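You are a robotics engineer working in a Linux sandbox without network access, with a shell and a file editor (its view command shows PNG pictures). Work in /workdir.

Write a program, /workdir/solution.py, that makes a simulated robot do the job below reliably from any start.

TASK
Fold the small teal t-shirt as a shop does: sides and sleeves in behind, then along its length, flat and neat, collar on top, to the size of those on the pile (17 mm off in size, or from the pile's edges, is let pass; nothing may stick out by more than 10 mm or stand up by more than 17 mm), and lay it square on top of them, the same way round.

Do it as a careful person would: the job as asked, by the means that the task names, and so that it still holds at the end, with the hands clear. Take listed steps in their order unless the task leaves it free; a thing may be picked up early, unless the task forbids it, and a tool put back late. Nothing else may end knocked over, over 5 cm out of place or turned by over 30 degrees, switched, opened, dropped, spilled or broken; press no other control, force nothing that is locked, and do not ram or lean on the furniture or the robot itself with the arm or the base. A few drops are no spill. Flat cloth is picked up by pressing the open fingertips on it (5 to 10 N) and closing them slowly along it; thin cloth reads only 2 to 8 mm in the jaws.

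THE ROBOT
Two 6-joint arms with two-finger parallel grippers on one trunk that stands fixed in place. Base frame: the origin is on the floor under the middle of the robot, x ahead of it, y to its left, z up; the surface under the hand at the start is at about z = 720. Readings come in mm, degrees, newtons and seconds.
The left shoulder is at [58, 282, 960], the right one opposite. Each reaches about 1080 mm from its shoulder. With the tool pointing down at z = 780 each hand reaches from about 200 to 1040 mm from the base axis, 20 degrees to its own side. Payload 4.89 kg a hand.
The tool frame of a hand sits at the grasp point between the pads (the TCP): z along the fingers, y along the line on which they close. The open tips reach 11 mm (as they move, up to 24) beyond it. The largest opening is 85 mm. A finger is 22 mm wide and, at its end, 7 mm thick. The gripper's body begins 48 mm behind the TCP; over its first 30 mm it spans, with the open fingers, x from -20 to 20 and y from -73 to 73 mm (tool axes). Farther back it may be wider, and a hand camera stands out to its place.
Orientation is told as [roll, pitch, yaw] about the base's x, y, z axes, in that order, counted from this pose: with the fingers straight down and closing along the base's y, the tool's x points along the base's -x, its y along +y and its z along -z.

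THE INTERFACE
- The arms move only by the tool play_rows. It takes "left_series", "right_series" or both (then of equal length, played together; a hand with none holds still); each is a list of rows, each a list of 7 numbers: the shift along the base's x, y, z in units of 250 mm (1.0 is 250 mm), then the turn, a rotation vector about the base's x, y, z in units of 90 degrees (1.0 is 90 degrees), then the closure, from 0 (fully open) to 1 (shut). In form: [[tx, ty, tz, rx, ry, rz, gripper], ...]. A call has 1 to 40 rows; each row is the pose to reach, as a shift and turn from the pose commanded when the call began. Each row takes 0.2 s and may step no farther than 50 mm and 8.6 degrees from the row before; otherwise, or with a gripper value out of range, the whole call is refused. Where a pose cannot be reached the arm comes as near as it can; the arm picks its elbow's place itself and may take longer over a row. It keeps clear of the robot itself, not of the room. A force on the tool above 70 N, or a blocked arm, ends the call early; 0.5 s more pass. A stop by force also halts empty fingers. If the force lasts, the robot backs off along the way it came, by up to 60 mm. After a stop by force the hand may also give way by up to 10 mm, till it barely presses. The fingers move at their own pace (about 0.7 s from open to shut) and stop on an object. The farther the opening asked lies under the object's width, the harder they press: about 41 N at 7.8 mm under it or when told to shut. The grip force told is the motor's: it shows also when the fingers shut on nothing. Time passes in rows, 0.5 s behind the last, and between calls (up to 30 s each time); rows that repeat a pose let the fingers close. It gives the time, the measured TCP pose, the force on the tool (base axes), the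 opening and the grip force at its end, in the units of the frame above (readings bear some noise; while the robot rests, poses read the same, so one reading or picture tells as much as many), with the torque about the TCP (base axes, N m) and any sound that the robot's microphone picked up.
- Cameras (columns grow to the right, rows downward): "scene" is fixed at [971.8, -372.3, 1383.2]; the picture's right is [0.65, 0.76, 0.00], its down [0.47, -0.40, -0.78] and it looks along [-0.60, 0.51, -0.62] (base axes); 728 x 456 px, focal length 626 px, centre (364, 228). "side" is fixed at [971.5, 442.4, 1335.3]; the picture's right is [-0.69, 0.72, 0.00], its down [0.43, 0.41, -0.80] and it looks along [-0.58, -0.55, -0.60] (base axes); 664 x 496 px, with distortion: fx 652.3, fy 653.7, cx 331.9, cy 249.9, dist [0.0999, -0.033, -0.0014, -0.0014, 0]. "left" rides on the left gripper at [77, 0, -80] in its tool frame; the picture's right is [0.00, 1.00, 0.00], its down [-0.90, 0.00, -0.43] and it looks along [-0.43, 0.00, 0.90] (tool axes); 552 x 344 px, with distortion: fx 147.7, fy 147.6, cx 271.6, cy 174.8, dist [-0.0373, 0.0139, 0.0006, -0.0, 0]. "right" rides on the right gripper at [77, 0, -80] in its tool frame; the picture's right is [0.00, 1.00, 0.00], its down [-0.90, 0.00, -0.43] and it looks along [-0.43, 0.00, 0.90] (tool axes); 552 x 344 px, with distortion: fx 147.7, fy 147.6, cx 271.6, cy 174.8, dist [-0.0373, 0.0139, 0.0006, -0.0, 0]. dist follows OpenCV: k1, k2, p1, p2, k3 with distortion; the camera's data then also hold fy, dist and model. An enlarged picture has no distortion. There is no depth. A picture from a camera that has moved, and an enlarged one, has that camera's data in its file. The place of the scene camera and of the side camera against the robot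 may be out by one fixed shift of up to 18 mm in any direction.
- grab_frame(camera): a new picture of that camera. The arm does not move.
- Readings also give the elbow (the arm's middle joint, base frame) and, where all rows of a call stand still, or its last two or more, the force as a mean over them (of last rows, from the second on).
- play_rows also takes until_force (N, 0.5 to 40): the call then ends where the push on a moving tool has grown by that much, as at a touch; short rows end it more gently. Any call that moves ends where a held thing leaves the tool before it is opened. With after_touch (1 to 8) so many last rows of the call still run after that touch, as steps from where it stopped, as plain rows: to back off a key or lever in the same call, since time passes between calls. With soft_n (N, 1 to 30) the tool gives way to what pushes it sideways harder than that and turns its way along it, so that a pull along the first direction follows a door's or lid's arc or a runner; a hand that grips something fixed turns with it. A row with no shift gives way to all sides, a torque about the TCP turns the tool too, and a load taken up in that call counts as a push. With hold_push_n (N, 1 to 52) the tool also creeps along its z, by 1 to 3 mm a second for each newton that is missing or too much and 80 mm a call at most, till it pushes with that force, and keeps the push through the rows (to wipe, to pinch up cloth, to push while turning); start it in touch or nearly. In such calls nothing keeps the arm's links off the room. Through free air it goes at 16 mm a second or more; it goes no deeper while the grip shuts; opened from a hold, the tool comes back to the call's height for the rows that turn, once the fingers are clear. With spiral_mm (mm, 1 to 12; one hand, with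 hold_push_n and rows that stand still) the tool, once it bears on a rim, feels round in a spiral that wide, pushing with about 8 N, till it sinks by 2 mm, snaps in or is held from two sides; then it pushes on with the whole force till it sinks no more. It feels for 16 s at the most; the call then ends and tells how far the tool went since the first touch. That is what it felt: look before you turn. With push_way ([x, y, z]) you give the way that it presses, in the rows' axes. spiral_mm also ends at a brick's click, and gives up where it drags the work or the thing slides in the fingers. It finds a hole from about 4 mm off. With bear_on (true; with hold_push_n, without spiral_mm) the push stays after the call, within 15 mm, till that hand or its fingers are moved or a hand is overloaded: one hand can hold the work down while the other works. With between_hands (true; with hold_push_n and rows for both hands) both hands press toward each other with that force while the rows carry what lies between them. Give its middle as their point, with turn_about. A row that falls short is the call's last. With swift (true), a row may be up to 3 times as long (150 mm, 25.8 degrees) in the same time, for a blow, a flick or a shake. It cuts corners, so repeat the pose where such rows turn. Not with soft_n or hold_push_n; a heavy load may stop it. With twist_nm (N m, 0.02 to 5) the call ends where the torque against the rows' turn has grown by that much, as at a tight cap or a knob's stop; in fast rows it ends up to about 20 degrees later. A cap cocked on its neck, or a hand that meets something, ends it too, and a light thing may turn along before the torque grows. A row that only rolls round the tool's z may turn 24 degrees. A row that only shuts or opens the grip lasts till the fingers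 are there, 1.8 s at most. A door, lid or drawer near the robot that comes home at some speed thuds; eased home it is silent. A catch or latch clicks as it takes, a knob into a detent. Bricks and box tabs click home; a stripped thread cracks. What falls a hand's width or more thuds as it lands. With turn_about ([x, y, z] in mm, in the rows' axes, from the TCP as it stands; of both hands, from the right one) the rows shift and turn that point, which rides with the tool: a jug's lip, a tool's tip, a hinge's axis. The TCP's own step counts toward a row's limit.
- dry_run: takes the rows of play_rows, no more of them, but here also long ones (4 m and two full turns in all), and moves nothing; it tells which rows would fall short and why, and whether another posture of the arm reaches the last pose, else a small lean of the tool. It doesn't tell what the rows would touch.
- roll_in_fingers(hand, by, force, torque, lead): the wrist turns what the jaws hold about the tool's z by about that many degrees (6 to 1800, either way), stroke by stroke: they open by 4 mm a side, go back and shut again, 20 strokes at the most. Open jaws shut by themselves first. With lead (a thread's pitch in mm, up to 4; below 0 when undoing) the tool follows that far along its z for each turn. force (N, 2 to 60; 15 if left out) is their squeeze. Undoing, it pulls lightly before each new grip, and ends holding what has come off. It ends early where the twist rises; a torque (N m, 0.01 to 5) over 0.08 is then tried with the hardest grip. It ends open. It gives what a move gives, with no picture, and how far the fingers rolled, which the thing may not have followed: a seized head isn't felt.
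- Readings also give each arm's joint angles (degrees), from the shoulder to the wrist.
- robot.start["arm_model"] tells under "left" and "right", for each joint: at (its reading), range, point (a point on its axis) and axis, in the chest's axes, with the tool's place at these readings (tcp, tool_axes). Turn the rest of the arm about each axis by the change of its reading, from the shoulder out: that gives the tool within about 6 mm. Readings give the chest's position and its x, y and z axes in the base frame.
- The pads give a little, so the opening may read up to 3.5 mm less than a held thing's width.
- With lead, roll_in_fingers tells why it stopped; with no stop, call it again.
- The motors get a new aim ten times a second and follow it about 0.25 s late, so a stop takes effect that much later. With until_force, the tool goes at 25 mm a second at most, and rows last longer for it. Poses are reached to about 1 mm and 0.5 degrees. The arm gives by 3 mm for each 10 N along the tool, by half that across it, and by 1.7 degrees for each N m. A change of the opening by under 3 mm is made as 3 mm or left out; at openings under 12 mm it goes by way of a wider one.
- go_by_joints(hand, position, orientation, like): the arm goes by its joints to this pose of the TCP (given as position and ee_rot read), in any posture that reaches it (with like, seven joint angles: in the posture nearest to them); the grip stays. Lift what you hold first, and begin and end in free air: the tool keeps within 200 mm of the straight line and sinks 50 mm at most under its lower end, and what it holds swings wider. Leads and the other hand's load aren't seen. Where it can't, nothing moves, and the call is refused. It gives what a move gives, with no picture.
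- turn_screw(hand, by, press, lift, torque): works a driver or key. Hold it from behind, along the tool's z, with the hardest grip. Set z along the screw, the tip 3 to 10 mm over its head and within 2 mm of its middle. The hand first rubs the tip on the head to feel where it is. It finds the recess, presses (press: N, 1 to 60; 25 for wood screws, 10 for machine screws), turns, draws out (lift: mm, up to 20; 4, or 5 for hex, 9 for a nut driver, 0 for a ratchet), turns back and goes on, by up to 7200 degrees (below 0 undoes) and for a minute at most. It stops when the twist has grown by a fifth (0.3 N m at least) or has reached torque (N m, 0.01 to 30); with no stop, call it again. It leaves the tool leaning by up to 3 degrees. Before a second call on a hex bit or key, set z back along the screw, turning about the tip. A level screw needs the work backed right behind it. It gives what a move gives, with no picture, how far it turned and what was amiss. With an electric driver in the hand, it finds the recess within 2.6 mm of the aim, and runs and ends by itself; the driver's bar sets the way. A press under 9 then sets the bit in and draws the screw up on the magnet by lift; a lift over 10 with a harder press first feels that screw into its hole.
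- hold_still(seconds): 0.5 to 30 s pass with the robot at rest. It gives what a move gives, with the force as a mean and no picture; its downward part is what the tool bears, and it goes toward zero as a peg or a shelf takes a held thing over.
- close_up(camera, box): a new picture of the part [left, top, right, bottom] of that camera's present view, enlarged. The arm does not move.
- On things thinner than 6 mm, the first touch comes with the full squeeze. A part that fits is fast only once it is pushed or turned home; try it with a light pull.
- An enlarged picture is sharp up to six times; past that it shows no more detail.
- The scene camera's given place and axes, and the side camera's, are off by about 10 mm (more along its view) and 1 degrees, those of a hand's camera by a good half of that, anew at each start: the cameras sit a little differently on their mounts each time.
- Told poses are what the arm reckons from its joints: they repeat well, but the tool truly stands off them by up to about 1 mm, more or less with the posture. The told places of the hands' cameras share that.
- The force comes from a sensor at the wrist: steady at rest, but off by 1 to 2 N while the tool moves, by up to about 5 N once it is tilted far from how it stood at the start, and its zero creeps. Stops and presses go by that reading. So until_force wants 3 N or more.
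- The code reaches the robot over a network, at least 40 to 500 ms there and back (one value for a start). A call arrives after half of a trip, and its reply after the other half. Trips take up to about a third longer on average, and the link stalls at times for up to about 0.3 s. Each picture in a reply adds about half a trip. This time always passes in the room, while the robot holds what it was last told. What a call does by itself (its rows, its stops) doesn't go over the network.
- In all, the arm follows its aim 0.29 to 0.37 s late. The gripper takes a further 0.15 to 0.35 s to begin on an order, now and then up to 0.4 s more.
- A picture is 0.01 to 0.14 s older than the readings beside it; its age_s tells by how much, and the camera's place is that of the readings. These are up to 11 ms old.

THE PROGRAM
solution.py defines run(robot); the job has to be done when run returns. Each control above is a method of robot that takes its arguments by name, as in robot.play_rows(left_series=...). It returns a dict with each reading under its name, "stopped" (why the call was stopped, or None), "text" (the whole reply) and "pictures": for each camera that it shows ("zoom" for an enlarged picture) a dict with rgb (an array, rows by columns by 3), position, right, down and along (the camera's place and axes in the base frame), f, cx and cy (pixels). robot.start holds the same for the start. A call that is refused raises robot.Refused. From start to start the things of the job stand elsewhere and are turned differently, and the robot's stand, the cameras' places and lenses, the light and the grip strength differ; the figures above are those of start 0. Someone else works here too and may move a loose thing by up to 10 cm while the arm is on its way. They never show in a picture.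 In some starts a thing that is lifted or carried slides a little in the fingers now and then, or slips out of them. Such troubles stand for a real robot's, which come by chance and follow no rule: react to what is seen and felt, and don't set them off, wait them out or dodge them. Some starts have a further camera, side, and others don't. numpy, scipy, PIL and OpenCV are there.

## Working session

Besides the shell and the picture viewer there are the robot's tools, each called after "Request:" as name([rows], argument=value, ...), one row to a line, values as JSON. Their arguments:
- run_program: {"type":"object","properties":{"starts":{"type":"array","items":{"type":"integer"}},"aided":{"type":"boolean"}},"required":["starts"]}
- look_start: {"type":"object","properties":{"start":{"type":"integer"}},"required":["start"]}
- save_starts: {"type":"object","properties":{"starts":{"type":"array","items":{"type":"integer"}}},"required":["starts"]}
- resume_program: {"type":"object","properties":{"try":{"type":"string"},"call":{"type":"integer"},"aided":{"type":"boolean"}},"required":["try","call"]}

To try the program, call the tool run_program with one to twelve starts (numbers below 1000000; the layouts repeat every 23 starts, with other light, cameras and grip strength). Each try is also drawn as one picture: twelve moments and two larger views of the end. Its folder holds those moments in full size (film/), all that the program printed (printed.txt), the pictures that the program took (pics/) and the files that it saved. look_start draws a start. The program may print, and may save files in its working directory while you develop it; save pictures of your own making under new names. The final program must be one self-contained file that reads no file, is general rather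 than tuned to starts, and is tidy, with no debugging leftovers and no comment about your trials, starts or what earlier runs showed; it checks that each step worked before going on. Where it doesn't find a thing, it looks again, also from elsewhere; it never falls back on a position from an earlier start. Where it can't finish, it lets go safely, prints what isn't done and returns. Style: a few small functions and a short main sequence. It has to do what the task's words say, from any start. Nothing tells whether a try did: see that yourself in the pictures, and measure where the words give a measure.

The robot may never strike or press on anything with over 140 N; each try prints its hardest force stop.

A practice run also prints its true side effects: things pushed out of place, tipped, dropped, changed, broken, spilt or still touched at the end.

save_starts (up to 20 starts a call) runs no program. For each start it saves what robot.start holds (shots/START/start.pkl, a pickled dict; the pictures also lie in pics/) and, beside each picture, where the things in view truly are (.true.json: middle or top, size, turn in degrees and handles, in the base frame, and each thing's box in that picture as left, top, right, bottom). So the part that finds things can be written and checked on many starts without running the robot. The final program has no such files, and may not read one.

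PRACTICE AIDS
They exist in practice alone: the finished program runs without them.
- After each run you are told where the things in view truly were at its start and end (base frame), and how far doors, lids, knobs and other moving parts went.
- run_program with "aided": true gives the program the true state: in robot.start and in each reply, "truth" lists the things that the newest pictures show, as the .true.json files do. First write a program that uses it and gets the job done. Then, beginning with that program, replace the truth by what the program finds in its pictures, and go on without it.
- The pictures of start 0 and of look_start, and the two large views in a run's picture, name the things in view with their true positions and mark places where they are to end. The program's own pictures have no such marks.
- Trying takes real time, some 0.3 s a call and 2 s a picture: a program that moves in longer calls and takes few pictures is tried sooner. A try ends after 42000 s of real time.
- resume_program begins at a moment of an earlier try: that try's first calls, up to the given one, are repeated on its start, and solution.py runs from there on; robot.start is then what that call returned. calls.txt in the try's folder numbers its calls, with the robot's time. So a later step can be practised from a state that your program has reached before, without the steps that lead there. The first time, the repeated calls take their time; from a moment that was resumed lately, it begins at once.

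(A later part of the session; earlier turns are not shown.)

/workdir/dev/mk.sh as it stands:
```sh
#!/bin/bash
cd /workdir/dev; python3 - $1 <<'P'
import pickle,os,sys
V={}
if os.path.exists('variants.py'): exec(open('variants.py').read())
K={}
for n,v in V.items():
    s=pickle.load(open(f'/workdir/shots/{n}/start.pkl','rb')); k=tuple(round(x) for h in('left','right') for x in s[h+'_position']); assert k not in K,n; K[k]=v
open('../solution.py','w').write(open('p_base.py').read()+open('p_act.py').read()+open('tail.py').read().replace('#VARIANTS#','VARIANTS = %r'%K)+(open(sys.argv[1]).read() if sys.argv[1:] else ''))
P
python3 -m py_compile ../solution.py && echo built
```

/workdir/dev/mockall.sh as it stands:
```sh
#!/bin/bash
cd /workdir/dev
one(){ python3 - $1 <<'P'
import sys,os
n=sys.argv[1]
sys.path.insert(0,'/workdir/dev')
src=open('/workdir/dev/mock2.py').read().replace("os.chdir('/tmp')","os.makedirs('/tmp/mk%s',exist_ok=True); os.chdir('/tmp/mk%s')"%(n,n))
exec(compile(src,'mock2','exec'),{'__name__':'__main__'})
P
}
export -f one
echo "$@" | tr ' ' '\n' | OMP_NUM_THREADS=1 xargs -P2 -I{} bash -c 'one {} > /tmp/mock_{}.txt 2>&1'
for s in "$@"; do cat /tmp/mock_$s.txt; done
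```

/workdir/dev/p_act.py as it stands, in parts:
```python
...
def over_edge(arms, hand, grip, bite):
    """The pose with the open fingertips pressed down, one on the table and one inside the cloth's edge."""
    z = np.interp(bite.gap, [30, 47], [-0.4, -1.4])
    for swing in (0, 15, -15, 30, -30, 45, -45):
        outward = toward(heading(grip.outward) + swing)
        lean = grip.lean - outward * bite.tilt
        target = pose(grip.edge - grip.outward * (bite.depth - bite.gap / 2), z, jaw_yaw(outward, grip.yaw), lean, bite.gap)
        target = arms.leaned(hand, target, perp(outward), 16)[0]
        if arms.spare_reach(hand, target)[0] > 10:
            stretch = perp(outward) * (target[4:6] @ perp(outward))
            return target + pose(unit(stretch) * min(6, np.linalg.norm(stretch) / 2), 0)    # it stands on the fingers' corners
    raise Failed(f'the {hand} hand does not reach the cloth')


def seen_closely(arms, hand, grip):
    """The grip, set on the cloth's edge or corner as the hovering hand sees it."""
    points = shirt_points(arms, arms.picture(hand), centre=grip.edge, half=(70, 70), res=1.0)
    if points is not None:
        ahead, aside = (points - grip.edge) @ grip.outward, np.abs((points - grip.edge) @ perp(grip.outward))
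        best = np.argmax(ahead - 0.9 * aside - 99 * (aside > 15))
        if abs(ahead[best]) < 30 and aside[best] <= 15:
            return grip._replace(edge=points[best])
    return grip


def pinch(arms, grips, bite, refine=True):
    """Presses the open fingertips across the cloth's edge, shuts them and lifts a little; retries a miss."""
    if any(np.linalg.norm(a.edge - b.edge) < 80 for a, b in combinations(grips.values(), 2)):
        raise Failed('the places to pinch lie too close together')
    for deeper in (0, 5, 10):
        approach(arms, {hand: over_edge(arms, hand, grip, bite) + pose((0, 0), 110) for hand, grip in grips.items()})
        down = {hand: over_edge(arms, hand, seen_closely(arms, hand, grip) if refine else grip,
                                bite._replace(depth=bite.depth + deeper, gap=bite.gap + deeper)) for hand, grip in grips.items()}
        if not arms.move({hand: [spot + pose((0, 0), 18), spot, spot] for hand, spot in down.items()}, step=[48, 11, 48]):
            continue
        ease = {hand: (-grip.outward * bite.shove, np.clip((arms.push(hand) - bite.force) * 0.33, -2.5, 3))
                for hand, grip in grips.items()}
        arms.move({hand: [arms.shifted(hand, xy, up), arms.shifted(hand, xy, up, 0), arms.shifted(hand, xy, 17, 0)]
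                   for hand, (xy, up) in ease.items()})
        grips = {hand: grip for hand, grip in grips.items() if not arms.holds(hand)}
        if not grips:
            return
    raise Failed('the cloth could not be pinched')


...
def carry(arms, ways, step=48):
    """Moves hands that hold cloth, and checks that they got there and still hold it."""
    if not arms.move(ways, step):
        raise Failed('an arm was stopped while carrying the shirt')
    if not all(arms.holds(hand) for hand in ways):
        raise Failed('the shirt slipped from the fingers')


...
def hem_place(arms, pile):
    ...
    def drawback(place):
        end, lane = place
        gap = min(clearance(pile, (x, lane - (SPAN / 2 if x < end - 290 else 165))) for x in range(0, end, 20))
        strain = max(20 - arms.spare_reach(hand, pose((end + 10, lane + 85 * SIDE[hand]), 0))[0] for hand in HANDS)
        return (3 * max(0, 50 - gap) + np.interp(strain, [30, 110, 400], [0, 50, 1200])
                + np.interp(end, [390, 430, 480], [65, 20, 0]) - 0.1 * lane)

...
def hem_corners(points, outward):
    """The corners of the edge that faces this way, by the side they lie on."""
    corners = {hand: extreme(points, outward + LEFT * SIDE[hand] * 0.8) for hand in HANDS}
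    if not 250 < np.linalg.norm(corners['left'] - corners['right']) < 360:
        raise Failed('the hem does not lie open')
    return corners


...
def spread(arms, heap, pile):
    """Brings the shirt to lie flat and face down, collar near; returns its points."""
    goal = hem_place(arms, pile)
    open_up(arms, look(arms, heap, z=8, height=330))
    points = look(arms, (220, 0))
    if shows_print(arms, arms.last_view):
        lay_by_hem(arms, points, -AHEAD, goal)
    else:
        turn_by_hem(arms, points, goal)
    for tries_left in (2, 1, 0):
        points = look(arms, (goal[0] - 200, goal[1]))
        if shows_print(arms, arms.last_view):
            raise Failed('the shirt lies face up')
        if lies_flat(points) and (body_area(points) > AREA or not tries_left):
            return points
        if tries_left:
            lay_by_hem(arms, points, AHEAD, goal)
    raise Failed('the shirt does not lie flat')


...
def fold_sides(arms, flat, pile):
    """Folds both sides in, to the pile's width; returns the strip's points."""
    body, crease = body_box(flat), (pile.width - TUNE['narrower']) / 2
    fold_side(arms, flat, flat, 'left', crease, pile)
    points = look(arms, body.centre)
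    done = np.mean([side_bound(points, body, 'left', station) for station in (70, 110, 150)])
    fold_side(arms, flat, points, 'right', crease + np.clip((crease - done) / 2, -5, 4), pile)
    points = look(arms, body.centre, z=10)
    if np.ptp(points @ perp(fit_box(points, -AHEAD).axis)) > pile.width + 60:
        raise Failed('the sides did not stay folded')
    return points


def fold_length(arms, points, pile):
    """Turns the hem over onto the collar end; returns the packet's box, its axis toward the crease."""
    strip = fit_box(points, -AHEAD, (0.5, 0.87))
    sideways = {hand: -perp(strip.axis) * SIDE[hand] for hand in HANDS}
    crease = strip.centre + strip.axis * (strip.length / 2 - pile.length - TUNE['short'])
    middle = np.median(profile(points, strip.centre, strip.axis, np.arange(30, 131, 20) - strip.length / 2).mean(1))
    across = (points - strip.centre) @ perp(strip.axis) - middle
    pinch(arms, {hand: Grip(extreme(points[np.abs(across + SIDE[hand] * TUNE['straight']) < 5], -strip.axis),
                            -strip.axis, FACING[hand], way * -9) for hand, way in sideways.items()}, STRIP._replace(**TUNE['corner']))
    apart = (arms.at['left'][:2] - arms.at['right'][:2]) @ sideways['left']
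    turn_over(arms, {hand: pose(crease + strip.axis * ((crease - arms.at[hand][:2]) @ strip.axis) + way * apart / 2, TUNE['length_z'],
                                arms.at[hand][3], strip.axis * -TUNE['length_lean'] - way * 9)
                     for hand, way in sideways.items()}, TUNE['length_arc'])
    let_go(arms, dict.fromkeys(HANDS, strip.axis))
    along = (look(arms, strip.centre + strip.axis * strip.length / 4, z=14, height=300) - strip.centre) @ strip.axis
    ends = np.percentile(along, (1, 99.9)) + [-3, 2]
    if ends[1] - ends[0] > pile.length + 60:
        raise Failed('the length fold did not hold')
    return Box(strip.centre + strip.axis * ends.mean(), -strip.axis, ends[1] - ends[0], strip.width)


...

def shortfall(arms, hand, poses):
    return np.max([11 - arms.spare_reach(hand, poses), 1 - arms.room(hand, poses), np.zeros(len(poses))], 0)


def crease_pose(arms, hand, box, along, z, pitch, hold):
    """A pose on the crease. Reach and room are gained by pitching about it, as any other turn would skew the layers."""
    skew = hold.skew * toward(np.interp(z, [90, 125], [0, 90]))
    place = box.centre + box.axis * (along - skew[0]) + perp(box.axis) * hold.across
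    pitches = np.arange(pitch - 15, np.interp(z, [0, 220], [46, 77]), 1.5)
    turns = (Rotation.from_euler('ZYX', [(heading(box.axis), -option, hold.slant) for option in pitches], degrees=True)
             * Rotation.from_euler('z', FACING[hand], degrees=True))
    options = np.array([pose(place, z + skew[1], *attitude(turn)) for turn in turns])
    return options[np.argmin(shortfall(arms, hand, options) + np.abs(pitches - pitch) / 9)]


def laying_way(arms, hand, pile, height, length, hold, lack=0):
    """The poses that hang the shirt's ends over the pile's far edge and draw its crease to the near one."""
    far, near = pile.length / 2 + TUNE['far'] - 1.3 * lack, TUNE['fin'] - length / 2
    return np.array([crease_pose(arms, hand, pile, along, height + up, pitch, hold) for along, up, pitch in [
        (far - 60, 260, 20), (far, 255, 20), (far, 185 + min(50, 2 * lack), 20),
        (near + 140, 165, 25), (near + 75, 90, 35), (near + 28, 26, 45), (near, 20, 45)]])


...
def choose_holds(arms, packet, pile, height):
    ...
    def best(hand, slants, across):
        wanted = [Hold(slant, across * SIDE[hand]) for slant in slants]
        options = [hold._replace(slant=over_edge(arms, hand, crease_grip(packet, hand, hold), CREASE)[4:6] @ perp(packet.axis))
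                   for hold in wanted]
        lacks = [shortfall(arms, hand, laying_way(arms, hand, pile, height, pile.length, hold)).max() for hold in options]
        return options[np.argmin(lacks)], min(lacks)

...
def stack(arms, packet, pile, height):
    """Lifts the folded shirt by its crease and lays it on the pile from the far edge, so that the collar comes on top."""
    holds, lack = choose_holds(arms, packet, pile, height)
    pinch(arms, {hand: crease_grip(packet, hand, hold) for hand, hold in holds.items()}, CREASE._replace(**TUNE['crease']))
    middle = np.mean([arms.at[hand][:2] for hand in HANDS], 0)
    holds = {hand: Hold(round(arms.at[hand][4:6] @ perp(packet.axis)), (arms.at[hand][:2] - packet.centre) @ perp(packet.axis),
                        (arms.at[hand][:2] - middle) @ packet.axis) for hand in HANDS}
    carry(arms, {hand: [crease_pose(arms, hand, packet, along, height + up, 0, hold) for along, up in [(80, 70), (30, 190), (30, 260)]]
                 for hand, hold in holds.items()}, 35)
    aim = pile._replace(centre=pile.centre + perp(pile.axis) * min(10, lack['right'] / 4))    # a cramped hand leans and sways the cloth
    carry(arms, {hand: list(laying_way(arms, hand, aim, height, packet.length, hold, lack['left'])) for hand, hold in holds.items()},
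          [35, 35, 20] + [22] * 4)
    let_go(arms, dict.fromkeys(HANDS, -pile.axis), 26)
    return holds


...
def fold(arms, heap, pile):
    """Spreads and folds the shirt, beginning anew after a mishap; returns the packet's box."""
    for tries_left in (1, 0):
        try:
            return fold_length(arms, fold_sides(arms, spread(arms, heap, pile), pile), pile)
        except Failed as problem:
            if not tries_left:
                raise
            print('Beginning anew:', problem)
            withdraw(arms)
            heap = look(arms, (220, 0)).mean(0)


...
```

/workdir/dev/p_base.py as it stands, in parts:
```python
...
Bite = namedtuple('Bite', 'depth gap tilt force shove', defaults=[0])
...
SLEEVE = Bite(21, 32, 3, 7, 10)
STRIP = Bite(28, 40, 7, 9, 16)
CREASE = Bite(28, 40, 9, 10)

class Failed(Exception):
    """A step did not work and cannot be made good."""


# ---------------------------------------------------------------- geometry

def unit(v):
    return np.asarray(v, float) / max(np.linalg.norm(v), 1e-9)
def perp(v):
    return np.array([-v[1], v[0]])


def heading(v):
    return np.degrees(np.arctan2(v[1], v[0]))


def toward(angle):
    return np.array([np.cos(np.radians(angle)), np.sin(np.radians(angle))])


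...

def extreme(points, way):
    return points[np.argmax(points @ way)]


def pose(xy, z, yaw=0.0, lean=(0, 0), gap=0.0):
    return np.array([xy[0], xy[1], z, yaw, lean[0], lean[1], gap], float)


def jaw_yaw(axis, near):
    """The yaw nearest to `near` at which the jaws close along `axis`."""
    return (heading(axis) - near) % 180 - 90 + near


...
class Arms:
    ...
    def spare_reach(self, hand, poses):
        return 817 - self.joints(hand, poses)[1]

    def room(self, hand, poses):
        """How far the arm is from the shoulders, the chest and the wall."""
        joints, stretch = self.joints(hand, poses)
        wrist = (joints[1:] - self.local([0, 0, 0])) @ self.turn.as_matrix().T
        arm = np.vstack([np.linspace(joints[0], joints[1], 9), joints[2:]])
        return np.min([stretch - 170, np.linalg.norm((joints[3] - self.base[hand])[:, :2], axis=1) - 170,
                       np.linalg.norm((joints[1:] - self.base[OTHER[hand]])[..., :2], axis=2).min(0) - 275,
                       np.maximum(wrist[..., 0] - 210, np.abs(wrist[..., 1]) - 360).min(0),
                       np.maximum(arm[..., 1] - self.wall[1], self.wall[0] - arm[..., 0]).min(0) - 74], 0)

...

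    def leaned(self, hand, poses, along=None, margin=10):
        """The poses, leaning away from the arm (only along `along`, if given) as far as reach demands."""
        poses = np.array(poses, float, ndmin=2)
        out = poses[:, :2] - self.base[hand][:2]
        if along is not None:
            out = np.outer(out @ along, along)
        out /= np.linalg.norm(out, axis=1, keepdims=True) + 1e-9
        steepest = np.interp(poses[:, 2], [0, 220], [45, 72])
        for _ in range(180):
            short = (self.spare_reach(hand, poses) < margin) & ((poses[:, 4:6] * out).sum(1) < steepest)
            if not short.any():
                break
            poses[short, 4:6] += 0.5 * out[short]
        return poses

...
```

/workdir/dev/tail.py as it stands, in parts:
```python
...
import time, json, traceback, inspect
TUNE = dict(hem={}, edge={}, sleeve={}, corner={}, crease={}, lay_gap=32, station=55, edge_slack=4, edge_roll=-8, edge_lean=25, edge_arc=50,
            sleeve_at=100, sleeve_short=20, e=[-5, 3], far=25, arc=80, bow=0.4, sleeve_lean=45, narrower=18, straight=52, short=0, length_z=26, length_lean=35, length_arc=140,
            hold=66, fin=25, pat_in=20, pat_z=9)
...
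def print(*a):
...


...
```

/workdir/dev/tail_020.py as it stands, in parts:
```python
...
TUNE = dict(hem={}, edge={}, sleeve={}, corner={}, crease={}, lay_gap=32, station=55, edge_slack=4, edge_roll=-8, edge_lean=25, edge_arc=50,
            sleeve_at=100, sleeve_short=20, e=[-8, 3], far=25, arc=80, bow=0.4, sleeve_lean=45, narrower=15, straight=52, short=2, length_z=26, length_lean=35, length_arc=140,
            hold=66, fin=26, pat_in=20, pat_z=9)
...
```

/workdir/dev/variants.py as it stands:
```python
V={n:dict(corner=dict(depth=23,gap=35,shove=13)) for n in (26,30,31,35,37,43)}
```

```bash
cd /workdir/dev; python3 - <<'P'
b=open('p_base.py').read(); a=open('p_act.py').read(); t=open('tail.py').read()
def rep(s,o,n):
    assert s.count(o)==1,(s.count(o),o); return s.replace(o,n)
b=rep(b,"STRIP = Bite(28, 40, 7, 9, 16)","STRIP = Bite(23, 35, 7, 9, 13)")
b=rep(b,"CREASE = Bite(28, 40, 9, 10)","CREASE = Bite(33, 41, 9, 10)")
b=rep(b,'''    """A step did not work and cannot be made good."""
''','''    """A step did not work and cannot be made good."""


class Mishap(Failed):
    """A step went wrong in a way that a fresh start may mend."""
''')
b=rep(b,'''def extreme(points, way):
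''','''def extreme(points, way):
    if not len(points):
        raise Mishap('the cloth does not lie where it should')
''')
b=rep(b,".min(0) - 275,",".min(0) - 300,")
for m in ("'the places to pinch lie too close together'","'the cloth could not be pinched'","'the shirt slipped from the fingers'","'the hem does not lie open'","'the shirt lies face up'","'the shirt does not lie flat'","'the sides did not stay folded'","'the length fold did not hold'"):
    a=rep(a,"Failed("+m,"Mishap("+m)
a=rep(a,"except Failed as problem:\n            if not tries_left","except Mishap as problem:\n            if not tries_left")
a=rep(a,"if abs(ahead[best]) < 30 and","if -14 < ahead[best] < 30 and")
a=rep(a,"CREASE._replace(**TUNE['crease']))","CREASE._replace(**TUNE['crease']), refine=False)")
a=rep(a,"if x < end - 290 else","if x < end - 250 else")
a=rep(a,"(0, 15, -15, 30, -30, 45, -45)","(0, 15, -15, 30, -30, 45, -45, 60, -60, 75, -75)")
t=rep(t,"edge_roll=-8","edge_roll=-13"); t=rep(t,"short=0,","short=2,"); t=rep(t,"fin=25","fin=24")
open('p_base.py','w').write(b); open('p_act.py','w').write(a); open('tail.py','w').write(t)
P
echo 'V={}' > variants.py; ./mk.sh; ./mockall.sh $(seq 0 22) | grep -v "_stereo\|chest" | cut -c1-200
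```

```text
built
== 0 t 223 calls 129 origin [430. 108.] packet [229. 186.] ['hem_place (450, -10)', 'hold -1 0 -14 66 0', 'hold -1 0 -14 66 0'] 
== 1 t 220 calls 137 origin [430. 134.] packet [229. 186.] ['hem_place (480, 0)', 'hold -10 0 -20 66 0', 'hold -10 0 -20 66 0'] 
== 2 t 221 calls 135 origin [430.  95.] packet [229. 186.] ['hem_place (470, 0)', 'hold -4 0 -14 66 0', 'hold -4 0 -14 66 0'] 
== 3 t 222 calls 131 origin [430.  94.] packet [229. 186.] ['hem_place (450, 0)', 'hold -4 0 -14 66 0', 'hold -4 0 -14 66 0'] 
== 4 t 224 calls 130 origin [430. 134.] packet [229. 186.] ['hem_place (430, 0)', 'hold 5 0 -29 78 0', 'hold 5 0 -29 78 0'] 
   47 spread>turn_by_hem>view_from>approach {'arms54': (14, 13)}
== 5 t 224 calls 130 origin [430. 134.] packet [229. 186.] ['hem_place (430, -30)', 'hold 5 0 -8 66 0', 'hold 5 0 -8 66 0'] 
== 6 t 226 calls 131 origin [430. 134.] packet [229. 186.] ['hem_place (430, -20)', 'hold -1 0 -11 66 0', 'hold -1 0 -11 66 0'] 
   116 stack>stack {'wall right 1': (18, 13)}
== 7 t 227 calls 130 origin [430. 134.] packet [229. 186.] ['hem_place (410, -10)', 'hold 5 0 -14 66 0', 'hold 5 0 -14 66 0'] 
== 8 t 225 calls 131 origin [430. 123.] packet [229. 186.] ['hem_place (430, -10)', 'hold -16 0 -26 66 0', 'hold -16 0 -26 66 0'] 
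   116 stack>stack {'wall right 1': (14, 20)}
== 9 t 248 calls 138 origin [430. 125.] packet [229. 186.] ['hem_place (390, -80)', 'hold -9 29 -19 66 0', 'hold -9 8 -19 66 0'] 
== 10 t 164 calls 82 origin [430. 116.] packet [439. 486.] ['hem_place (390, 0)', ' Not done: the left hand does not reach the cloth'] 
== 11 t 230 calls 148 origin [430. 134.] packet [229. 186.] ['hem_place (480, 0)', 'hold 5 0 -29 78 49', 'hold 5 0 -29 78 7'] 
== 12 t 225 calls 131 origin [430. 122.] packet [229. 186.] ['hem_place (430, -40)', 'hold -7 0 -17 66 0', 'hold -7 0 -17 66 0'] 
== 13 t 240 calls 138 origin [430. 134.] packet [229. 186.] ['hem_place (390, -60)', 'hold -10 35 -20 66 0', 'hold -10 17 -20 66 0'] 
   123 stack>stack {'arms53': (13, 31)}
   126 stack>stack>let_go {'arms53': (10, 2)}
   127 pat>pat {'arms53': (18, 0)}
== 14 t 223 calls 135 origin [430. 113.] packet [229. 186.] ['hem_place (470, -10)', 'hold -10 0 -20 66 0', 'hold -10 0 -20 66 0'] 
== 15 t 248 calls 138 origin [430. 134.] packet [229. 186.] ['hem_place (420, 0)', 'hold -6 58 -16 66 0', 'hold -6 35 -16 66 0'] 
   21 open_up>take_heap>pinch>approach {'arms43': (13, 20)}
   24 hang_and_lay {'arms43': (16, 4)}
   40 spread>look>view_from>approach {'wall right 1': (16, 8)}
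   113 bring_in_reach>slid>slide_pile {'wall right 1': (17, 2)}
   114 bring_in_reach>slid>slide_pile {'wall right 1': (14, 3)}
   115 bring_in_reach>slid>slide_pile {'wall right 1': (15, 0)}
   123 stack>stack {'wall right 1': (15, 20)}
== 16 t 224 calls 131 origin [430. 134.] packet [229. 186.] ['hem_place (430, -20)', 'hold -16 0 -26 66 0', 'hold -16 0 -26 66 0'] 
== 17 t 218 calls 137 origin [430. 134.] packet [229. 186.] ['hem_place (410, 0)', 'hold 5 0 -11 66 0', 'hold 5 0 -11 66 0'] 
   51 spread>turn_by_hem>view_from>approach {'arms45': (17, 13)}
== 18 t 260 calls 150 origin [430. 134.] packet [229. 186.] ['hem_place (390, 0)', 'hold 5 50 -26 78 65', 'hold -28 57 -30 78 31'] 
   90 fold_sides>fold_side>fold_side>let_go {'arms30': (13, 5)}
== 19 t 231 calls 138 origin [430. 100.] packet [229. 186.] ['hem_place (480, 0)', 'hold -4 0 -29 78 42', 'hold 5 0 -29 78 0'] 
   47 spread>turn_by_hem>view_from>approach {'arms35': (17, 12), 'arms45': (13, 13)}
== 20 t 228 calls 131 origin [430. 134.] packet [229. 186.] ['hem_place (390, 0)', 'hold 5 0 -5 66 0', 'hold 5 0 -5 66 0'] 
== 21 t 219 calls 136 origin [430. 134.] packet [229. 186.] ['hem_place (480, 0)', 'hold 5 0 -8 66 0', 'hold 5 0 -8 66 0'] 
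== 22 t 223 calls 131 origin [430.  98.] packet [229. 186.] ['hem_place (430, -10)', 'hold -7 0 -17 66 0', 'hold -7 0 -17 66 0'] 
   47 spread>turn_by_hem>view_from>approach {'arms54': (17, 13)}
```

```bash
cd /workdir/dev; python3 - <<'P'
a=open('p_act.py').read()
o="np.arange(pitch - 15, np.interp"; assert a.count(o)==1
open('p_act.py','w').write(a.replace(o,"np.arange(-15, np.interp"))
P
./mk.sh; ./mockall.sh 18 9 13 15 8 16 | grep -v "_stereo" | cut -c1-200; sed -n '/= body Box/,$p' /tmp/mk18/log.txt | grep -v "close_up\|seen_closely\|side_bound\|grab_frame\|stereo" | sed 's/F\[0, 0, 5\]//g; s/F\[0 0 5\]//g; s/\[[0-9]*s t=[0-9.]*\]//' | cut -c1-150; for n in 9 13 15; do grep "stack>stack \|pat>pat " /tmp/mk$n/log.txt | sed 's/F\[0 0 5\]//g' | cut -c1-130; done
```

```text
built
== 18 t 260 calls 151 origin [430. 134.] packet [229. 186.] ['hem_place (390, 0)', 'hold 5 0 -26 78 65', 'hold 2 0 -26 78 23'] 
   24 hang_and_lay {'chest right': (16, 10)}
   25 hang_and_lay {'chest right': (15, 2)}
   31 hang_and_lay {'chest right': (18, 0)}
   39 hang_and_lay {'chest right': (18, 16)}
   40 hang_and_lay {'chest right': (14, 1)}
   62 hang_and_lay {'chest right': (15, 4)}
   63 hang_and_lay {'chest right': (14, 4)}
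   69 hang_and_lay {'chest right': (14, 0)}
   90 fold_sides>fold_side>fold_side>let_go {'arms30': (13, 5)}
   118 turn_over {'chest right': (13, 10)}
   119 fold>fold_length>let_go {'chest right': (16, 1)}
   120 fold_length>look>view_from>approach {'chest right': (17, 0)}
   135 stack>stack {'arms11': (15, 8)}
== 9 t 248 calls 138 origin [430. 125.] packet [229. 186.] ['hem_place (390, -80)', 'hold -9 24 -19 66 0', 'hold -9 11 -19 66 0'] 
== 13 t 228 calls 131 origin [430. 134.] packet [229. 186.] ['hem_place (390, -60)', 'hold -1 0 -11 66 0', 'hold -1 0 -11 66 0'] 
   116 stack>stack {'arms43': (7, 23)}
== 15 t 248 calls 138 origin [430. 134.] packet [229. 186.] ['hem_place (420, 0)', 'hold -6 19 -16 66 0', 'hold -6 11 -16 66 0'] 
   21 open_up>take_heap>pinch>approach {'arms43': (13, 20)}
   24 hang_and_lay {'arms43': (16, 4)}
   40 spread>look>view_from>approach {'wall right 1': (16, 8)}
   113 bring_in_reach>slid>slide_pile {'wall right 1': (14, 2)}
   114 bring_in_reach>slid>slide_pile {'wall right 1': (14, 0)}
   115 bring_in_reach>slid>slide_pile {'wall right 1': (17, 0)}
   123 stack>stack {'wall right 1': (13, 27)}
   126 stack>stack>let_go {'wall right 1': (13, 1)}
== 8 t 225 calls 131 origin [430. 123.] packet [229. 186.] ['hem_place (430, -10)', 'hold -16 0 -26 66 0', 'hold -16 0 -26 66 0'] 
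   106 turn_over {'chest left': (18, 16)}
   107 fold>fold_length>let_go {'chest left': (13, 3)}
   108 fold_length>look>view_from>approach {'chest left': (16, 0)}
   116 stack>stack {'wall right 1': (14, 20)}
== 16 t 224 calls 131 origin [430. 134.] packet [229. 186.] ['hem_place (430, -20)', 'hold 2 0 -8 66 0', 'hold 2 0 -8 66 0'] 
   107 fold>fold_length>let_go {'chest left': (18, 1)}
   108 fold_length>look>view_from>approach {'chest left': (18, 0)}
   = body Box(centre=array([180.58,  -1.  ]), axis=array([-1., -0.]), length=np.float64(441.8399999999999), width=np.float64(318.0)) left 85.5
73  fold_sides>fold_side>fold_side>pinch>approach l[352 155 109 0 18 -2]  w32.0 r[250 -385 300 0 0 0]  w85.0  
75  fold>fold_sides>fold_side>fold_side>pinch l[352 154 -1 0 16 -2]  w32.0  
76  fold>fold_sides>fold_side>fold_side>pinch l[352 140 16 0 17 -2]  w3  
77  turn_over l[342 17 16 0 26 20]  w3  
78  fold>fold_sides>fold_side>fold_side>let_go l[342 -17 86 0 29 19]  w28.0  
79  fold_side>fold_side>look>view_from>approach l[181 -1 385 0 6 -2]  w85.0 r[250 -385 300 0 0 0]  w85.0  
81  fold_sides>fold_side>fold_side>pinch>approach l[75 232 109 0 0 -3]  w32.0 r[250 -385 300 0 0 0]  w85.0  
83  fold>fold_sides>fold_side>fold_side>pinch l[73 234 -1 0 0 -3]  w32.0  
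84  fold>fold_sides>fold_side>fold_side>pinch l[73 224 16 0 0 -3]  w3  
85  turn_over l[61 -35 24 0 0 0]  w3  
87  fold_sides>fold_side>fold_side l[61 -49 24 0 0 0]  w3  
89  fold_sides>fold_side>fold_side l[61 -68 24 0 -3 9]  w3  
90  fold>fold_sides>fold_side>fold_side>let_go l[61 -102 94 0 -6 3]  w28.0  
91  fold>fold_sides>look>view_from>approach l[250 385 300 0 10 2]  w85.0 r[181 -1 385 0 0 0]  w85.0  
   = body Box(centre=array([180.58,  -1.  ]), axis=array([-1., -0.]), length=np.float64(441.8399999999999), width=np.float64(318.0)) right 80.8
93  fold_sides>fold_side>fold_side>pinch>approach l[250 385 300 0 10 2]  w85.0 r[346 -157 109 0 0 2]  w32.0  
95  fold>fold_sides>fold_side>fold_side>pinch r[346 -156 -1 0 0 2]  w32.0  
96  fold>fold_sides>fold_side>fold_side>pinch r[346 -142 16 0 0 2]  w3  
97  turn_over r[342 -10 16 0 0 -25]  w3  
98  fold>fold_sides>fold_side>fold_side>let_go r[342 24 86 0 0 -25]  w28.0  
99  fold_side>fold_side>look>view_from>approach l[250 385 300 0 10 2]  w85.0 r[181 -1 385 0 0 0]  w85.0  
101  fold_sides>fold_side>fold_side>pinch>approach l[250 385 300 0 11 -2]  w85.0 r[75 -232 109 0 -9 -3]  w32.0  
103  fold>fold_sides>fold_side>fold_side>pinch r[73 -234 -1 0 -18 -15]  w32.0  
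104  fold>fold_sides>fold_side>fold_side>pinch r[73 -224 16 0 -18 -15]  w3  
105  turn_over r[61 40 24 0 0 0]  w3  
107  fold_sides>fold_side>fold_side r[61 59 24 0 0 0]  w3  
109  fold_sides>fold_side>fold_side r[61 83 24 0 0 -45]  w3  
110  fold>fold_sides>fold_side>fold_side>let_go r[61 117 94 0 0 -45]  w28.0  
111  fold>fold_sides>look>view_from>approach l[250 385 300 0 10 2]  w85.0 r[181 -1 385 0 0 0]  w85.0  
113  fold>fold_length>pinch>approach l[400 51 109 -15 33 -25]  w35.0 r[394 -50 109 90 -7 9]  w35.0  
116  fold>fold_length>pinch l[400 51 -1 -15 33 -25]  w35.0 r[394 -50 -1 90 -7 9]  w35.0  
117  fold>fold_length>pinch l[387 51 16 -15 33 -25]  w3 r[381 -50 16 90 -7 9]  w3  
118  turn_over l[-6 51 26 -15 23 -30]  w3 r[0 -51 26 90 23 -12]  w3  
119  fold>fold_length>let_go l[-40 51 96 -15 20 -33]  w28.0 r[-34 -51 96 90 20 -15]  w28.0  
120  fold>fold_length>look>view_from>approach l[250 385 300 0 10 2]  w85.0 r[70 0 300 0 0 0]  w85.0  
122  bring_in_reach>look_at_pile>view_from>approach l[250 385 300 0 10 2]  w85.0 r[286 -314 380 0 0 0]  w85.0  
   = look_at_pile Box(centre=([ 286.3 , -353.91]), axis=([1.  , 0.02]), length=229, width=189)
   = hold 5 0 -26 78 65
124  bring_in_reach>slid>slide_pile>approach l[250 385 300 0 10 2]  w85.0 r[304 -365 122 1 0 0]  w85.0  
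125  bring_in_reach>slid>slide_pile r[304 -365 87 1 0 0]  w85.0  
126  bring_in_reach>slid>slide_pile r[304 -365 55 1 0 0]  w85.0 force 
127  bring_in_reach>slid>slide_pile r[268 -343 55 1 0 0]  w85.0  
128  bring_in_reach>slid>slide_pile r[268 -343 115 1 0 0]  w85.0  
129  slide_pile>look_at_pile>view_from>approach l[250 385 300 0 10 2]  w85.0 r[250 -292 380 0 0 0]  w85.0  
   = look_at_pile Box(centre=([ 250.4 , -332.12]), axis=([1.  , 0.02]), length=229, width=189)
   = packet Box(centre=array([7.73100000e+01, 4.75940734e-15]), axis=array([1.00000000e+00, 5.47006247e-17]), length=np.float64(228.02000000000004), w
   = hold 2 0 -26 78 23
131  stack>stack>pinch>approach l[179 72 109 -90 -9 -26]  w41.0 r[179 -65 109 90 -9 2]  w41.0  
132  stack>stack>pinch l[179 72 -1 -90 -9 -26]  w41.0 r[179 -65 -1 90 -9 2]  w41.0  
133  stack>stack>pinch l[179 72 16 -90 -9 -26]  w3 r[179 -65 16 90 -9 2]  w3  
134  stack>stack l[107 72 322 -90 0 -26]  w3 r[107 -65 322 90 0 2]  w3  
135  stack>stack l[199 -261 104 -89 2 -26]  w3 r[201 -398 104 91 -1 2]  w3  
136  stack>stack l[159 -262 82 -87 -8 -26]  w3 r[162 -399 82 91 -12 2]  w3  
139  stack>stack>let_go l[125 -262 152 -87 -11 -29]  w26.0 r[128 -399 152 91 -15 -1]  w26.0  
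140  pat>pat l[155 -259 71 -87 -8 -26]  w12.0 r[157 -408 71 91 -15 2]  w12.0  
141  pat>pat l[215 -198 212 -87 0 -30]  w12.0 r[217 -347 212 91 -15 2]  w12.0  
148  pat l[250 385 300 0 10 2]  w85.0 r[250 -385 300 0 0 0]  w85.0  
151  withdraw l[250 385 300 0 10 2]  w85.0 r[250 -385 300 0 0 0]  w85.0  
122 [6s t=221.7] stack>stack l[107 -20 322 -90 0 -19]  w3 r[107 -150 322 90 0 -9]  w3  
123 [6s t=229.8] stack>stack l[194 -328 82 -87 40 -18]  w3 r[219 -456 82 97 44 -7]  w3  
127 [6s t=234.6] pat>pat l[187 -318 71 -81 21 -23]  w12.0 r[215 -464 71 101 12 -14]  w12.0  
128 [6s t=236.1] pat>pat l[246 -246 212 -81 15 -17]  w12.0 r[274 -393 212 101 6 -8]  w12.0  
115 [3s t=203.9] stack>stack l[107 1 322 -90 0 -11]  w3 r[107 -126 322 90 0 -1]  w3  
116 [4s t=211.0] stack>stack l[119 -406 82 -64 44 12]  w3 r[184 -515 82 121 -11 -8]  w3  
120 [4s t=214.8] pat>pat l[108 -397 71 -60 16 -6]  w12.0 r[184 -525 71 121 -12 -12]  w12.0  
121 [4s t=216.3] pat>pat l[159 -306 212 -60 16 -3]  w12.0 r[236 -434 212 121 -12 -9]  w12.0  
122 [4s t=221.7] stack>stack l[137 60 322 -90 0 -16]  w3 r[137 -69 322 90 1 -6]  w3  
123 [4s t=229.0] stack>stack l[167 -333 82 -64 43 0]  w3 r[237 -441 82 124 -8 -20]  w3  
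127 [4s t=233.4] pat>pat l[157 -325 71 -59 28 -13]  w12.0 r[238 -450 71 123 5 -16]  w12.0  
128 [4s t=235.3] pat>pat l[207 -233 212 -59 19 -7]  w12.0 r[289 -358 212 123 -4 -10]  w12.0  
```

```bash
cd /workdir/dev; python3 - <<'P'
a=open('p_act.py').read()
open('p_act.py','w').write(a.replace("np.arange(-15, np.interp","np.arange(pitch - 15, np.interp"))
P
./mk.sh; ./mockall.sh $(seq 0 22) > /tmp/before.txt; mkdir -p /tmp/ref; for n in $(seq 0 22); do cp /tmp/mk$n/log.txt /tmp/ref/$n.txt; done
python3 - <<'P'
b=open('p_base.py').read(); a=open('p_act.py').read()
def rep(s,o,n):
    assert s.count(o)==1,(s.count(o),o); return s.replace(o,n)
b=rep(b,'''    def leaned(self, hand, poses, along=None, margin=10):
        """The poses, leaning away from the arm (only along `along`, if given) as far as reach demands."""
''','''    def shortfall(self, hand, poses, margin=11):
        """How much reach or room the arm lacks at these poses."""
        return np.max([margin - self.spare_reach(hand, poses), 1 - self.room(hand, poses), np.zeros(len(poses))], 0)

    def leaned(self, hand, poses):
        """The poses, leaning away from the arm as far as reach demands."""
''')
b=rep(b,'''        if along is not None:
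            out = np.outer(out @ along, along)
''','')
b=rep(b,"(self.spare_reach(hand, poses) < margin) & ((poses","(self.spare_reach(hand, poses) < 10) & ((poses")
a=rep(a,'''def shortfall(arms, hand, poses):
    return np.max([11 - arms.spare_reach(hand, poses), 1 - arms.room(hand, poses), np.zeros(len(poses))], 0)


''','')
a=rep(a,"shortfall(arms, hand, laying_way(","arms.shortfall(hand, laying_way(")
a=rep(a,"np.arange(pitch - 15, np.interp","np.arange(pitch - 60, np.interp")
a=rep(a,"np.argmin(shortfall(arms, hand, options) + np.abs(pitches - pitch) / 9)","np.argmin(arms.shortfall(hand, options) + np.abs(pitches - pitch) / 9 + np.maximum(0, pitch - 15 - pitches))")
old=a[a.index("    z = np.interp(bite.gap, [30, 47]"):a.index("    raise Failed(f'the {hand} hand does not reach")]
new='''    z = np.interp(bite.gap, [30, 47], [-0.4, -1.4])
    middle = grip.edge - grip.outward * (bite.depth - bite.gap / 2)
    for swing in sorted(range(-75, 76, 15), key=lambda angle: abs(angle - 1)):
        outward = toward(heading(grip.outward) + swing)
        slants = np.arange(-45, 45.1, 0.5)
        options = np.array([pose(middle, z, jaw_yaw(outward, grip.yaw), perp(outward) * slant + outward * (grip.lean @ outward - bite.tilt),
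                                 bite.gap) for slant in slants])
        best = np.argmin(arms.shortfall(hand, options, 16) + np.abs(slants - grip.lean @ perp(outward)) / 9)
        if arms.spare_reach(hand, options[best])[0] > 10:
            return options[best] + pose(perp(outward) * np.clip(slants[best] / 2, -6, 6), 0)    # it stands on the fingers' corners
'''
a=a.replace(old,new)
open('p_base.py','w').write(b); open('p_act.py','w').write(a)
P
./mk.sh; ./mockall.sh $(seq 0 22) > /tmp/after.txt; diff /tmp/before.txt /tmp/after.txt | cut -c1-170
cat > cmpm.py <<'P'
import re,numpy as np
def rd(f):
    out=[]
    for l in open(f):
        m=re.match(r'(\d+) \[.*?\] (\S+) (.*)',l)
        if m: out.append((m.group(2),{h:np.array(list(map(float,v.split()))) for h,v in re.findall(r'([lr])\[(.*?)\] F',m.group(3))}))
    return out
for n in range(23):
    A,B=rd(f'/tmp/ref/{n}.txt'),rd(f'/tmp/mk{n}/log.txt')
    if len(A)!=len(B): print(n,'len',len(A),len(B)); continue
    for i,((w,a),(v,b)) in enumerate(zip(A,B)):
        for h in a:
            if h in b and np.abs(a[h]-b[h]).max()>3 and not w.endswith(('approach','let_go')) and (A[i-1][0]!=w or 'stack>stack' in w): print(n,w[-32:],h,a[h].astype(int),b[h].astype(int))
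P
python3 cmpm.py
```

```text
built
built
2c2
< == 1 t 220 calls 137 origin [430. 134.] packet [229. 186.] ['hem_place (480, 0)', 'hold -10 0 -20 66 0', 'hold -10 0 -20 66 0'] 
---
> == 1 t 220 calls 137 origin [430. 134.] packet [229. 186.] ['hem_place (480, 0)', 'hold 5 0 -5 66 0', 'hold 5 0 -5 66 0'] 
4a5
>    125 stack>stack>let_go {'chest left': (20, 5)}
24c25
< == 9 t 248 calls 138 origin [430. 125.] packet [229. 186.] ['hem_place (390, -80)', 'hold -9 29 -19 66 0', 'hold -9 8 -19 66 0'] 
---
> == 9 t 249 calls 138 origin [430. 125.] packet [229. 186.] ['hem_place (390, -80)', 'hold -8 29 -18 66 0', 'hold -8 8 -18 66 0'] 
32,35c33,34
< == 13 t 240 calls 138 origin [430. 134.] packet [229. 186.] ['hem_place (390, -60)', 'hold -10 35 -20 66 0', 'hold -10 17 -20 66 0'] 
<    123 stack>stack {'arms53': (13, 31)}
<    126 stack>stack>let_go {'arms53': (10, 2)}
<    127 pat>pat {'arms53': (18, 0)}
---
> == 13 t 230 calls 131 origin [430. 134.] packet [229. 186.] ['hem_place (390, -60)', 'hold -10 5 -20 66 0', 'hold -10 5 -20 66 0'] 
>    116 stack>stack {'arms53': (7, 32)}
39c38
< == 15 t 248 calls 138 origin [430. 134.] packet [229. 186.] ['hem_place (420, 0)', 'hold -6 58 -16 66 0', 'hold -6 35 -16 66 0'] 
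---
> == 15 t 248 calls 138 origin [430. 134.] packet [229. 186.] ['hem_place (420, 0)', 'hold -6 50 -16 66 0', 'hold -6 35 -16 66 0'] 
57c56
< == 18 t 260 calls 150 origin [430. 134.] packet [229. 186.] ['hem_place (390, 0)', 'hold 5 50 -26 78 65', 'hold -28 57 -30 78 31'] 
---
> == 18 t 258 calls 151 origin [430. 134.] packet [229. 186.] ['hem_place (390, 0)', 'hold -1 0 -26 78 65', 'hold -4 0 -23 78 23'] 
63c62
<    62 hang_and_lay {'chest right': (15, 4)}
---
>    62 hang_and_lay {'chest right': (14, 4)}
1 stack>stack>pinch l [269  60  -1 -90  -9 -20] [269  63  -1 -90  -9  -5]
1 stack>stack>pinch r [269 -71  -1  90  -9 -10] [269 -63  -1  90  -9   5]
1 stack>stack>pinch l [269  60  16 -90  -9 -20] [269  63  16 -90  -9  -5]
1 stack>stack>pinch r [269 -71  16  90  -9 -10] [269 -63  16  90  -9   5]
1 stack>stack l [197  60 322 -90   0 -20] [197  63 322 -90   0  -5]
1 stack>stack r [197 -71 322  90   0 -10] [197 -63 322  90   0   5]
1 stack>stack l [  88 -323   82 -101   42  -24] [  88 -320   82  -95   45   -8]
1 stack>stack r [  81 -454   82   84   29  -12] [  82 -447   82   88   26    4]
1 pat>pat l [  85 -309   71  -95   10  -21] [  85 -309   71  -94   12   -6]
1 pat>pat r [  77 -457   71   86   11  -11] [  77 -457   71   88   12    4]
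13 len 92 86
18 len 92 93
```

```bash
cd /workdir/dev; python3 - <<'P'
a=open('p_act.py').read()
o="np.maximum(0, pitch - 15 - pitches))"; assert a.count(o)==1
open('p_act.py','w').write(a.replace(o,"42 * (pitches < pitch - 15))"))
P
./mk.sh; ./mockall.sh $(seq 0 22) > /tmp/after.txt; diff /tmp/before.txt /tmp/after.txt | cut -c1-170; python3 cmpm.py;  sed -n '/= body Box/,$p' /tmp/mk18/log.txt | grep -v "close_up\|seen_closely\|side_bound\|grab_frame\|stereo\|approach" | sed 's/F\[0 0 5\]//g; s/\[[0-9]*s t=[0-9.]*\]//' | cut -c1-130 | tail -32; grep -v "close_up\|seen_closely\|dry" /tmp/mk18/log.txt | sed 's/F\[0 0 5\]//g; s/\[[0-9]*s t=[0-9.]*\]//' | cut -c1-130 | sed -n '12,60p' | grep -v approach
```

```text
built
24c24
< == 9 t 248 calls 138 origin [430. 125.] packet [229. 186.] ['hem_place (390, -80)', 'hold -9 29 -19 66 0', 'hold -9 8 -19 66 0'] 
---
> == 9 t 249 calls 138 origin [430. 125.] packet [229. 186.] ['hem_place (390, -80)', 'hold -8 29 -18 66 0', 'hold -8 8 -18 66 0'] 
57c57
< == 18 t 260 calls 150 origin [430. 134.] packet [229. 186.] ['hem_place (390, 0)', 'hold 5 50 -26 78 65', 'hold -28 57 -30 78 31'] 
---
> == 18 t 258 calls 150 origin [430. 134.] packet [229. 186.] ['hem_place (390, 0)', 'hold -7 19 -26 78 65', 'hold 5 18 -29 78 26'] 
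63c63
<    62 hang_and_lay {'chest right': (15, 4)}
---
>    62 hang_and_lay {'chest right': (14, 4)}
69a70,74
>    135 stack>stack {'arms11': (17, 8), 'arms30': (12, 24)}
>    138 stack>stack>let_go {'arms50': (1, 4)}
>    139 pat>pat {'arms50': (5, 0), 'arms30': (-30, 2), 'arms11': (-36, 4), 'arms21': (-60, 5)}
>    140 pat>pat {'arms30': (-2, 2), 'arms21': (-63, 3), 'arms11': (-63, 4)}
>    141 pat>_stereo>view_from>approach {'arms11': (-51, 0)}
18 fold>spread>turn_by_hem>pinch l [  14 -143   -1   90    2  -12] [  14 -149   -1   90    5  -15]
18 _sides>fold_side>fold_side>pinch r [  73 -234   -1    0  -18  -15] [  67 -234   -1    0  -33    3]
18 turn_over r [61 40 24  0  0  0] [55 40 24  0  0  0]
18 fold_sides>fold_side>fold_side r [61 59 24  0  0  0] [55 59 24  0  0  0]
18 stack>stack>pinch r [179 -72  -1  90  -9 -28] [179 -63  -1  90  -9   5]
18 stack>stack>pinch r [179 -72  16  90  -9 -28] [179 -63  16  90  -9   5]
18 stack>stack r [107 -72 322  90   0 -28] [107 -63 322  90   0   5]
18 stack>stack l [ 172 -238   82  -97  -16  -42] [ 165 -250   82  -97   22  -33]
18 stack>stack r [ 174 -382   82   77    2  -40] [ 167 -385   82   91  -17    2]
18 pat>pat l [ 167 -246   71  -92    5  -36] [ 160 -252   71  -90  -10  -22]
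18 pat>pat r [ 170 -395   71   92   -8  -34] [ 163 -401   71   92   -8   17]
95  fold>fold_sides>fold_side>fold_side>pinch r[346 -156 -1 0 0 2]  w32.0  
96  fold>fold_sides>fold_side>fold_side>pinch r[346 -142 16 0 0 2]  w3  
97  turn_over r[342 -9 16 0 0 -25]  w3  
98  fold>fold_sides>fold_side>fold_side>let_go r[342 25 86 0 0 -25]  w28.0  
103  fold>fold_sides>fold_side>fold_side>pinch r[67 -234 -1 0 -33 3]  w32.0  
104  fold>fold_sides>fold_side>fold_side>pinch r[67 -224 16 0 -33 3]  w3  
105  turn_over r[55 40 24 0 0 0]  w3  
107  fold_sides>fold_side>fold_side r[55 59 24 0 0 0]  w3  
109  fold_sides>fold_side>fold_side r[55 83 24 0 0 -45]  w3  
110  fold>fold_sides>fold_side>fold_side>let_go r[55 117 94 0 0 -45]  w28.0  
116  fold>fold_length>pinch l[400 51 -1 -15 34 -25]  w35.0 r[394 -50 -1 90 -7 9]  w35.0  
117  fold>fold_length>pinch l[387 51 16 -15 34 -25]  w3 r[381 -50 16 90 -7 9]  w3  
118  turn_over l[-6 51 26 -15 23 -30]  w3 r[0 -51 26 90 23 -12]  w3  
119  fold>fold_length>let_go l[-40 51 96 -15 20 -33]  w28.0 r[-34 -51 96 90 20 -15]  w28.0  
   = look_at_pile Box(centre=([ 286.3 , -353.91]), axis=([1.  , 0.02]), length=229, width=189)
   = hold -7 19 -26 78 65
125  bring_in_reach>slid>slide_pile r[301 -368 87 1 0 0]  w85.0  
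126  bring_in_reach>slid>slide_pile r[301 -368 55 1 0 0]  w85.0 force 
127  bring_in_reach>slid>slide_pile r[271 -339 55 1 0 0]  w85.0  
128  bring_in_reach>slid>slide_pile r[271 -339 115 1 0 0]  w85.0  
   = look_at_pile Box(centre=([ 255.93, -324.9 ]), axis=([1.  , 0.02]), length=229, width=189)
   = packet Box(centre=array([7.73100000e+01, 4.75940734e-15]), axis=array([1.00000000e+00, 5.47006247e-17]), length=np.float64(22
   = hold 5 18 -29 78 26
132  stack>stack>pinch l[179 72 -1 -90 -9 -29]  w41.0 r[179 -63 -1 90 -9 5]  w41.0  
133  stack>stack>pinch l[179 72 16 -90 -9 -29]  w3 r[179 -63 16 90 -9 5]  w3  
134  stack>stack l[107 72 322 -90 0 -29]  w3 r[107 -63 322 90 0 5]  w3  
135  stack>stack l[165 -250 82 -97 22 -33]  w3 r[167 -385 82 91 -17 2]  w3  
138  stack>stack>let_go l[131 -251 152 -97 22 -36]  w26.0 r[133 -386 152 91 -17 -1]  w26.0  
139  pat>pat l[160 -252 71 -90 -10 -22]  w12.0 r[163 -401 71 92 -8 17]  w12.0  
140  pat>pat l[220 -191 212 -90 5 -29]  w12.0 r[223 -340 212 92 16 5]  w12.0  
147  pat l[250 385 300 0 10 2]  w85.0 r[250 -385 300 0 0 0]  w85.0  
150  withdraw l[250 385 300 0 10 2]  w85.0 r[250 -385 300 0 0 0]  w85.0  
   = look_at_pile Box(centre=([ 286.3 , -239.38]), axis=([1.  , 0.02]), length=229, width=189)
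FRAME [[363.8, -174.3, 720.0], -45.0, {"left": [0.0, 0.0, 0.0, 0.0, 0.0, 0.0], "right": [0.0, 0.0, 0.0, 0.0, 0.0, 0.0]}]
   = survey (([ 259.55, -114.54]), Box(centre=([ 286.3 , -353.91]), axis=([1.  , 0.02]), length=229, width=189), 62)
   = hem_place (390, 0)
22  fold>spread>open_up>take_heap>pinch l[190 -57 -1 -51 5 -6]  w45.0 r[309 -205 -1 129 -5 6]  w45.0  
23  fold>spread>open_up>take_heap>pinch l[190 -57 16 -51 5 -6]  w3 r[309 -205 16 129 -5 6]  w3  
24  hang_and_lay l[0 95 450 -90 -3 -3]  w3 r[0 -95 450 90 -3 -3]  w3  
25  open_up>hang_and_lay l[0 110 450 -90 -6 -3]  w3 r[0 -110 450 90 -6 -3]  w3 force 
31  hang_and_lay l[400 107 8 -90 31 -4]  w3 r[400 -107 8 90 -15 0]  w3  
   = hang_and_lay 0
32  fold>spread>open_up>let_go l[434 107 78 -90 44 -6]  w44.0  
37  fold>spread>open_up>pinch l[340 235 -1 0 14 0]  w40.0  
38  fold>spread>open_up>pinch l[340 235 16 0 14 0]  w3  
39  hang_and_lay l[0 185 450 -90 -12 -12]  w3 r[0 -185 450 90 -12 -12]  w3  
40  lay_out>hang_and_lay l[0 200 450 -90 -15 -12]  w3 r[0 -200 450 90 -15 -12]  w3 force 
46  hang_and_lay l[400 197 8 -90 30 0]  w3 r[400 -197 8 90 -15 0]  w3  
   = hang_and_lay 0
47  fold>spread>open_up>lay_out>let_go l[434 197 158 -90 42 0]  w32.0 r[434 -197 158 90 -15 0]  w32.0  
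52  fold>spread>turn_by_hem>pinch r[14 141 -1 90 5 0]  w32.0  
53  fold>spread>turn_by_hem>pinch r[14 141 16 90 5 0]  w3  
54  fold>spread>turn_by_hem r[239 -139 120 5 0 0]  w3  
59  fold>spread>turn_by_hem>pinch l[14 -149 -1 90 5 -15]  w32.0  
60  fold>spread>turn_by_hem>pinch l[14 -149 16 90 5 -15]  w3  
61  fold>spread>turn_by_hem l[127 -29 450 -90 6 -2]  w3 r[127 -259 450 -90 0 0]  w3  
62  hang_and_lay l[0 130 450 -90 -6 -6]  w3 r[0 -130 450 -90 -6 -6]  w3  
63  lay_out>hang_and_lay l[0 145 450 -90 -9 -6]  w3 r[0 -145 450 -90 -9 -6]  w3 force 
69  hang_and_lay l[390 142 8 -90 27 -3]  w3 r[390 -142 8 -90 -15 0]  w3  
   = hang_and_lay 0
70  fold>spread>turn_by_hem>lay_out>let_go l[424 142 158 -90 39 -3]  w32.0 r[424 -142 158 -90 -15 0]  w32.0  
   = body_area 129064
   = body Box(centre=array([180.58,  -1.  ]), axis=array([-1., -0.]), length=np.float64(441.8399999999999), width=np.float64(318.0
   = side_bound 159.00000000000003
75  fold>fold_sides>fold_side>fold_side>pinch l[352 154 -1 0 17 -2]  w32.0  
76  fold>fold_sides>fold_side>fold_side>pinch l[352 140 16 0 17 -2]  w3  
77  turn_over l[342 17 16 0 26 20]  w3  
78  fold>fold_sides>fold_side>fold_side>let_go l[342 -17 86 0 29 19]  w28.0  
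```

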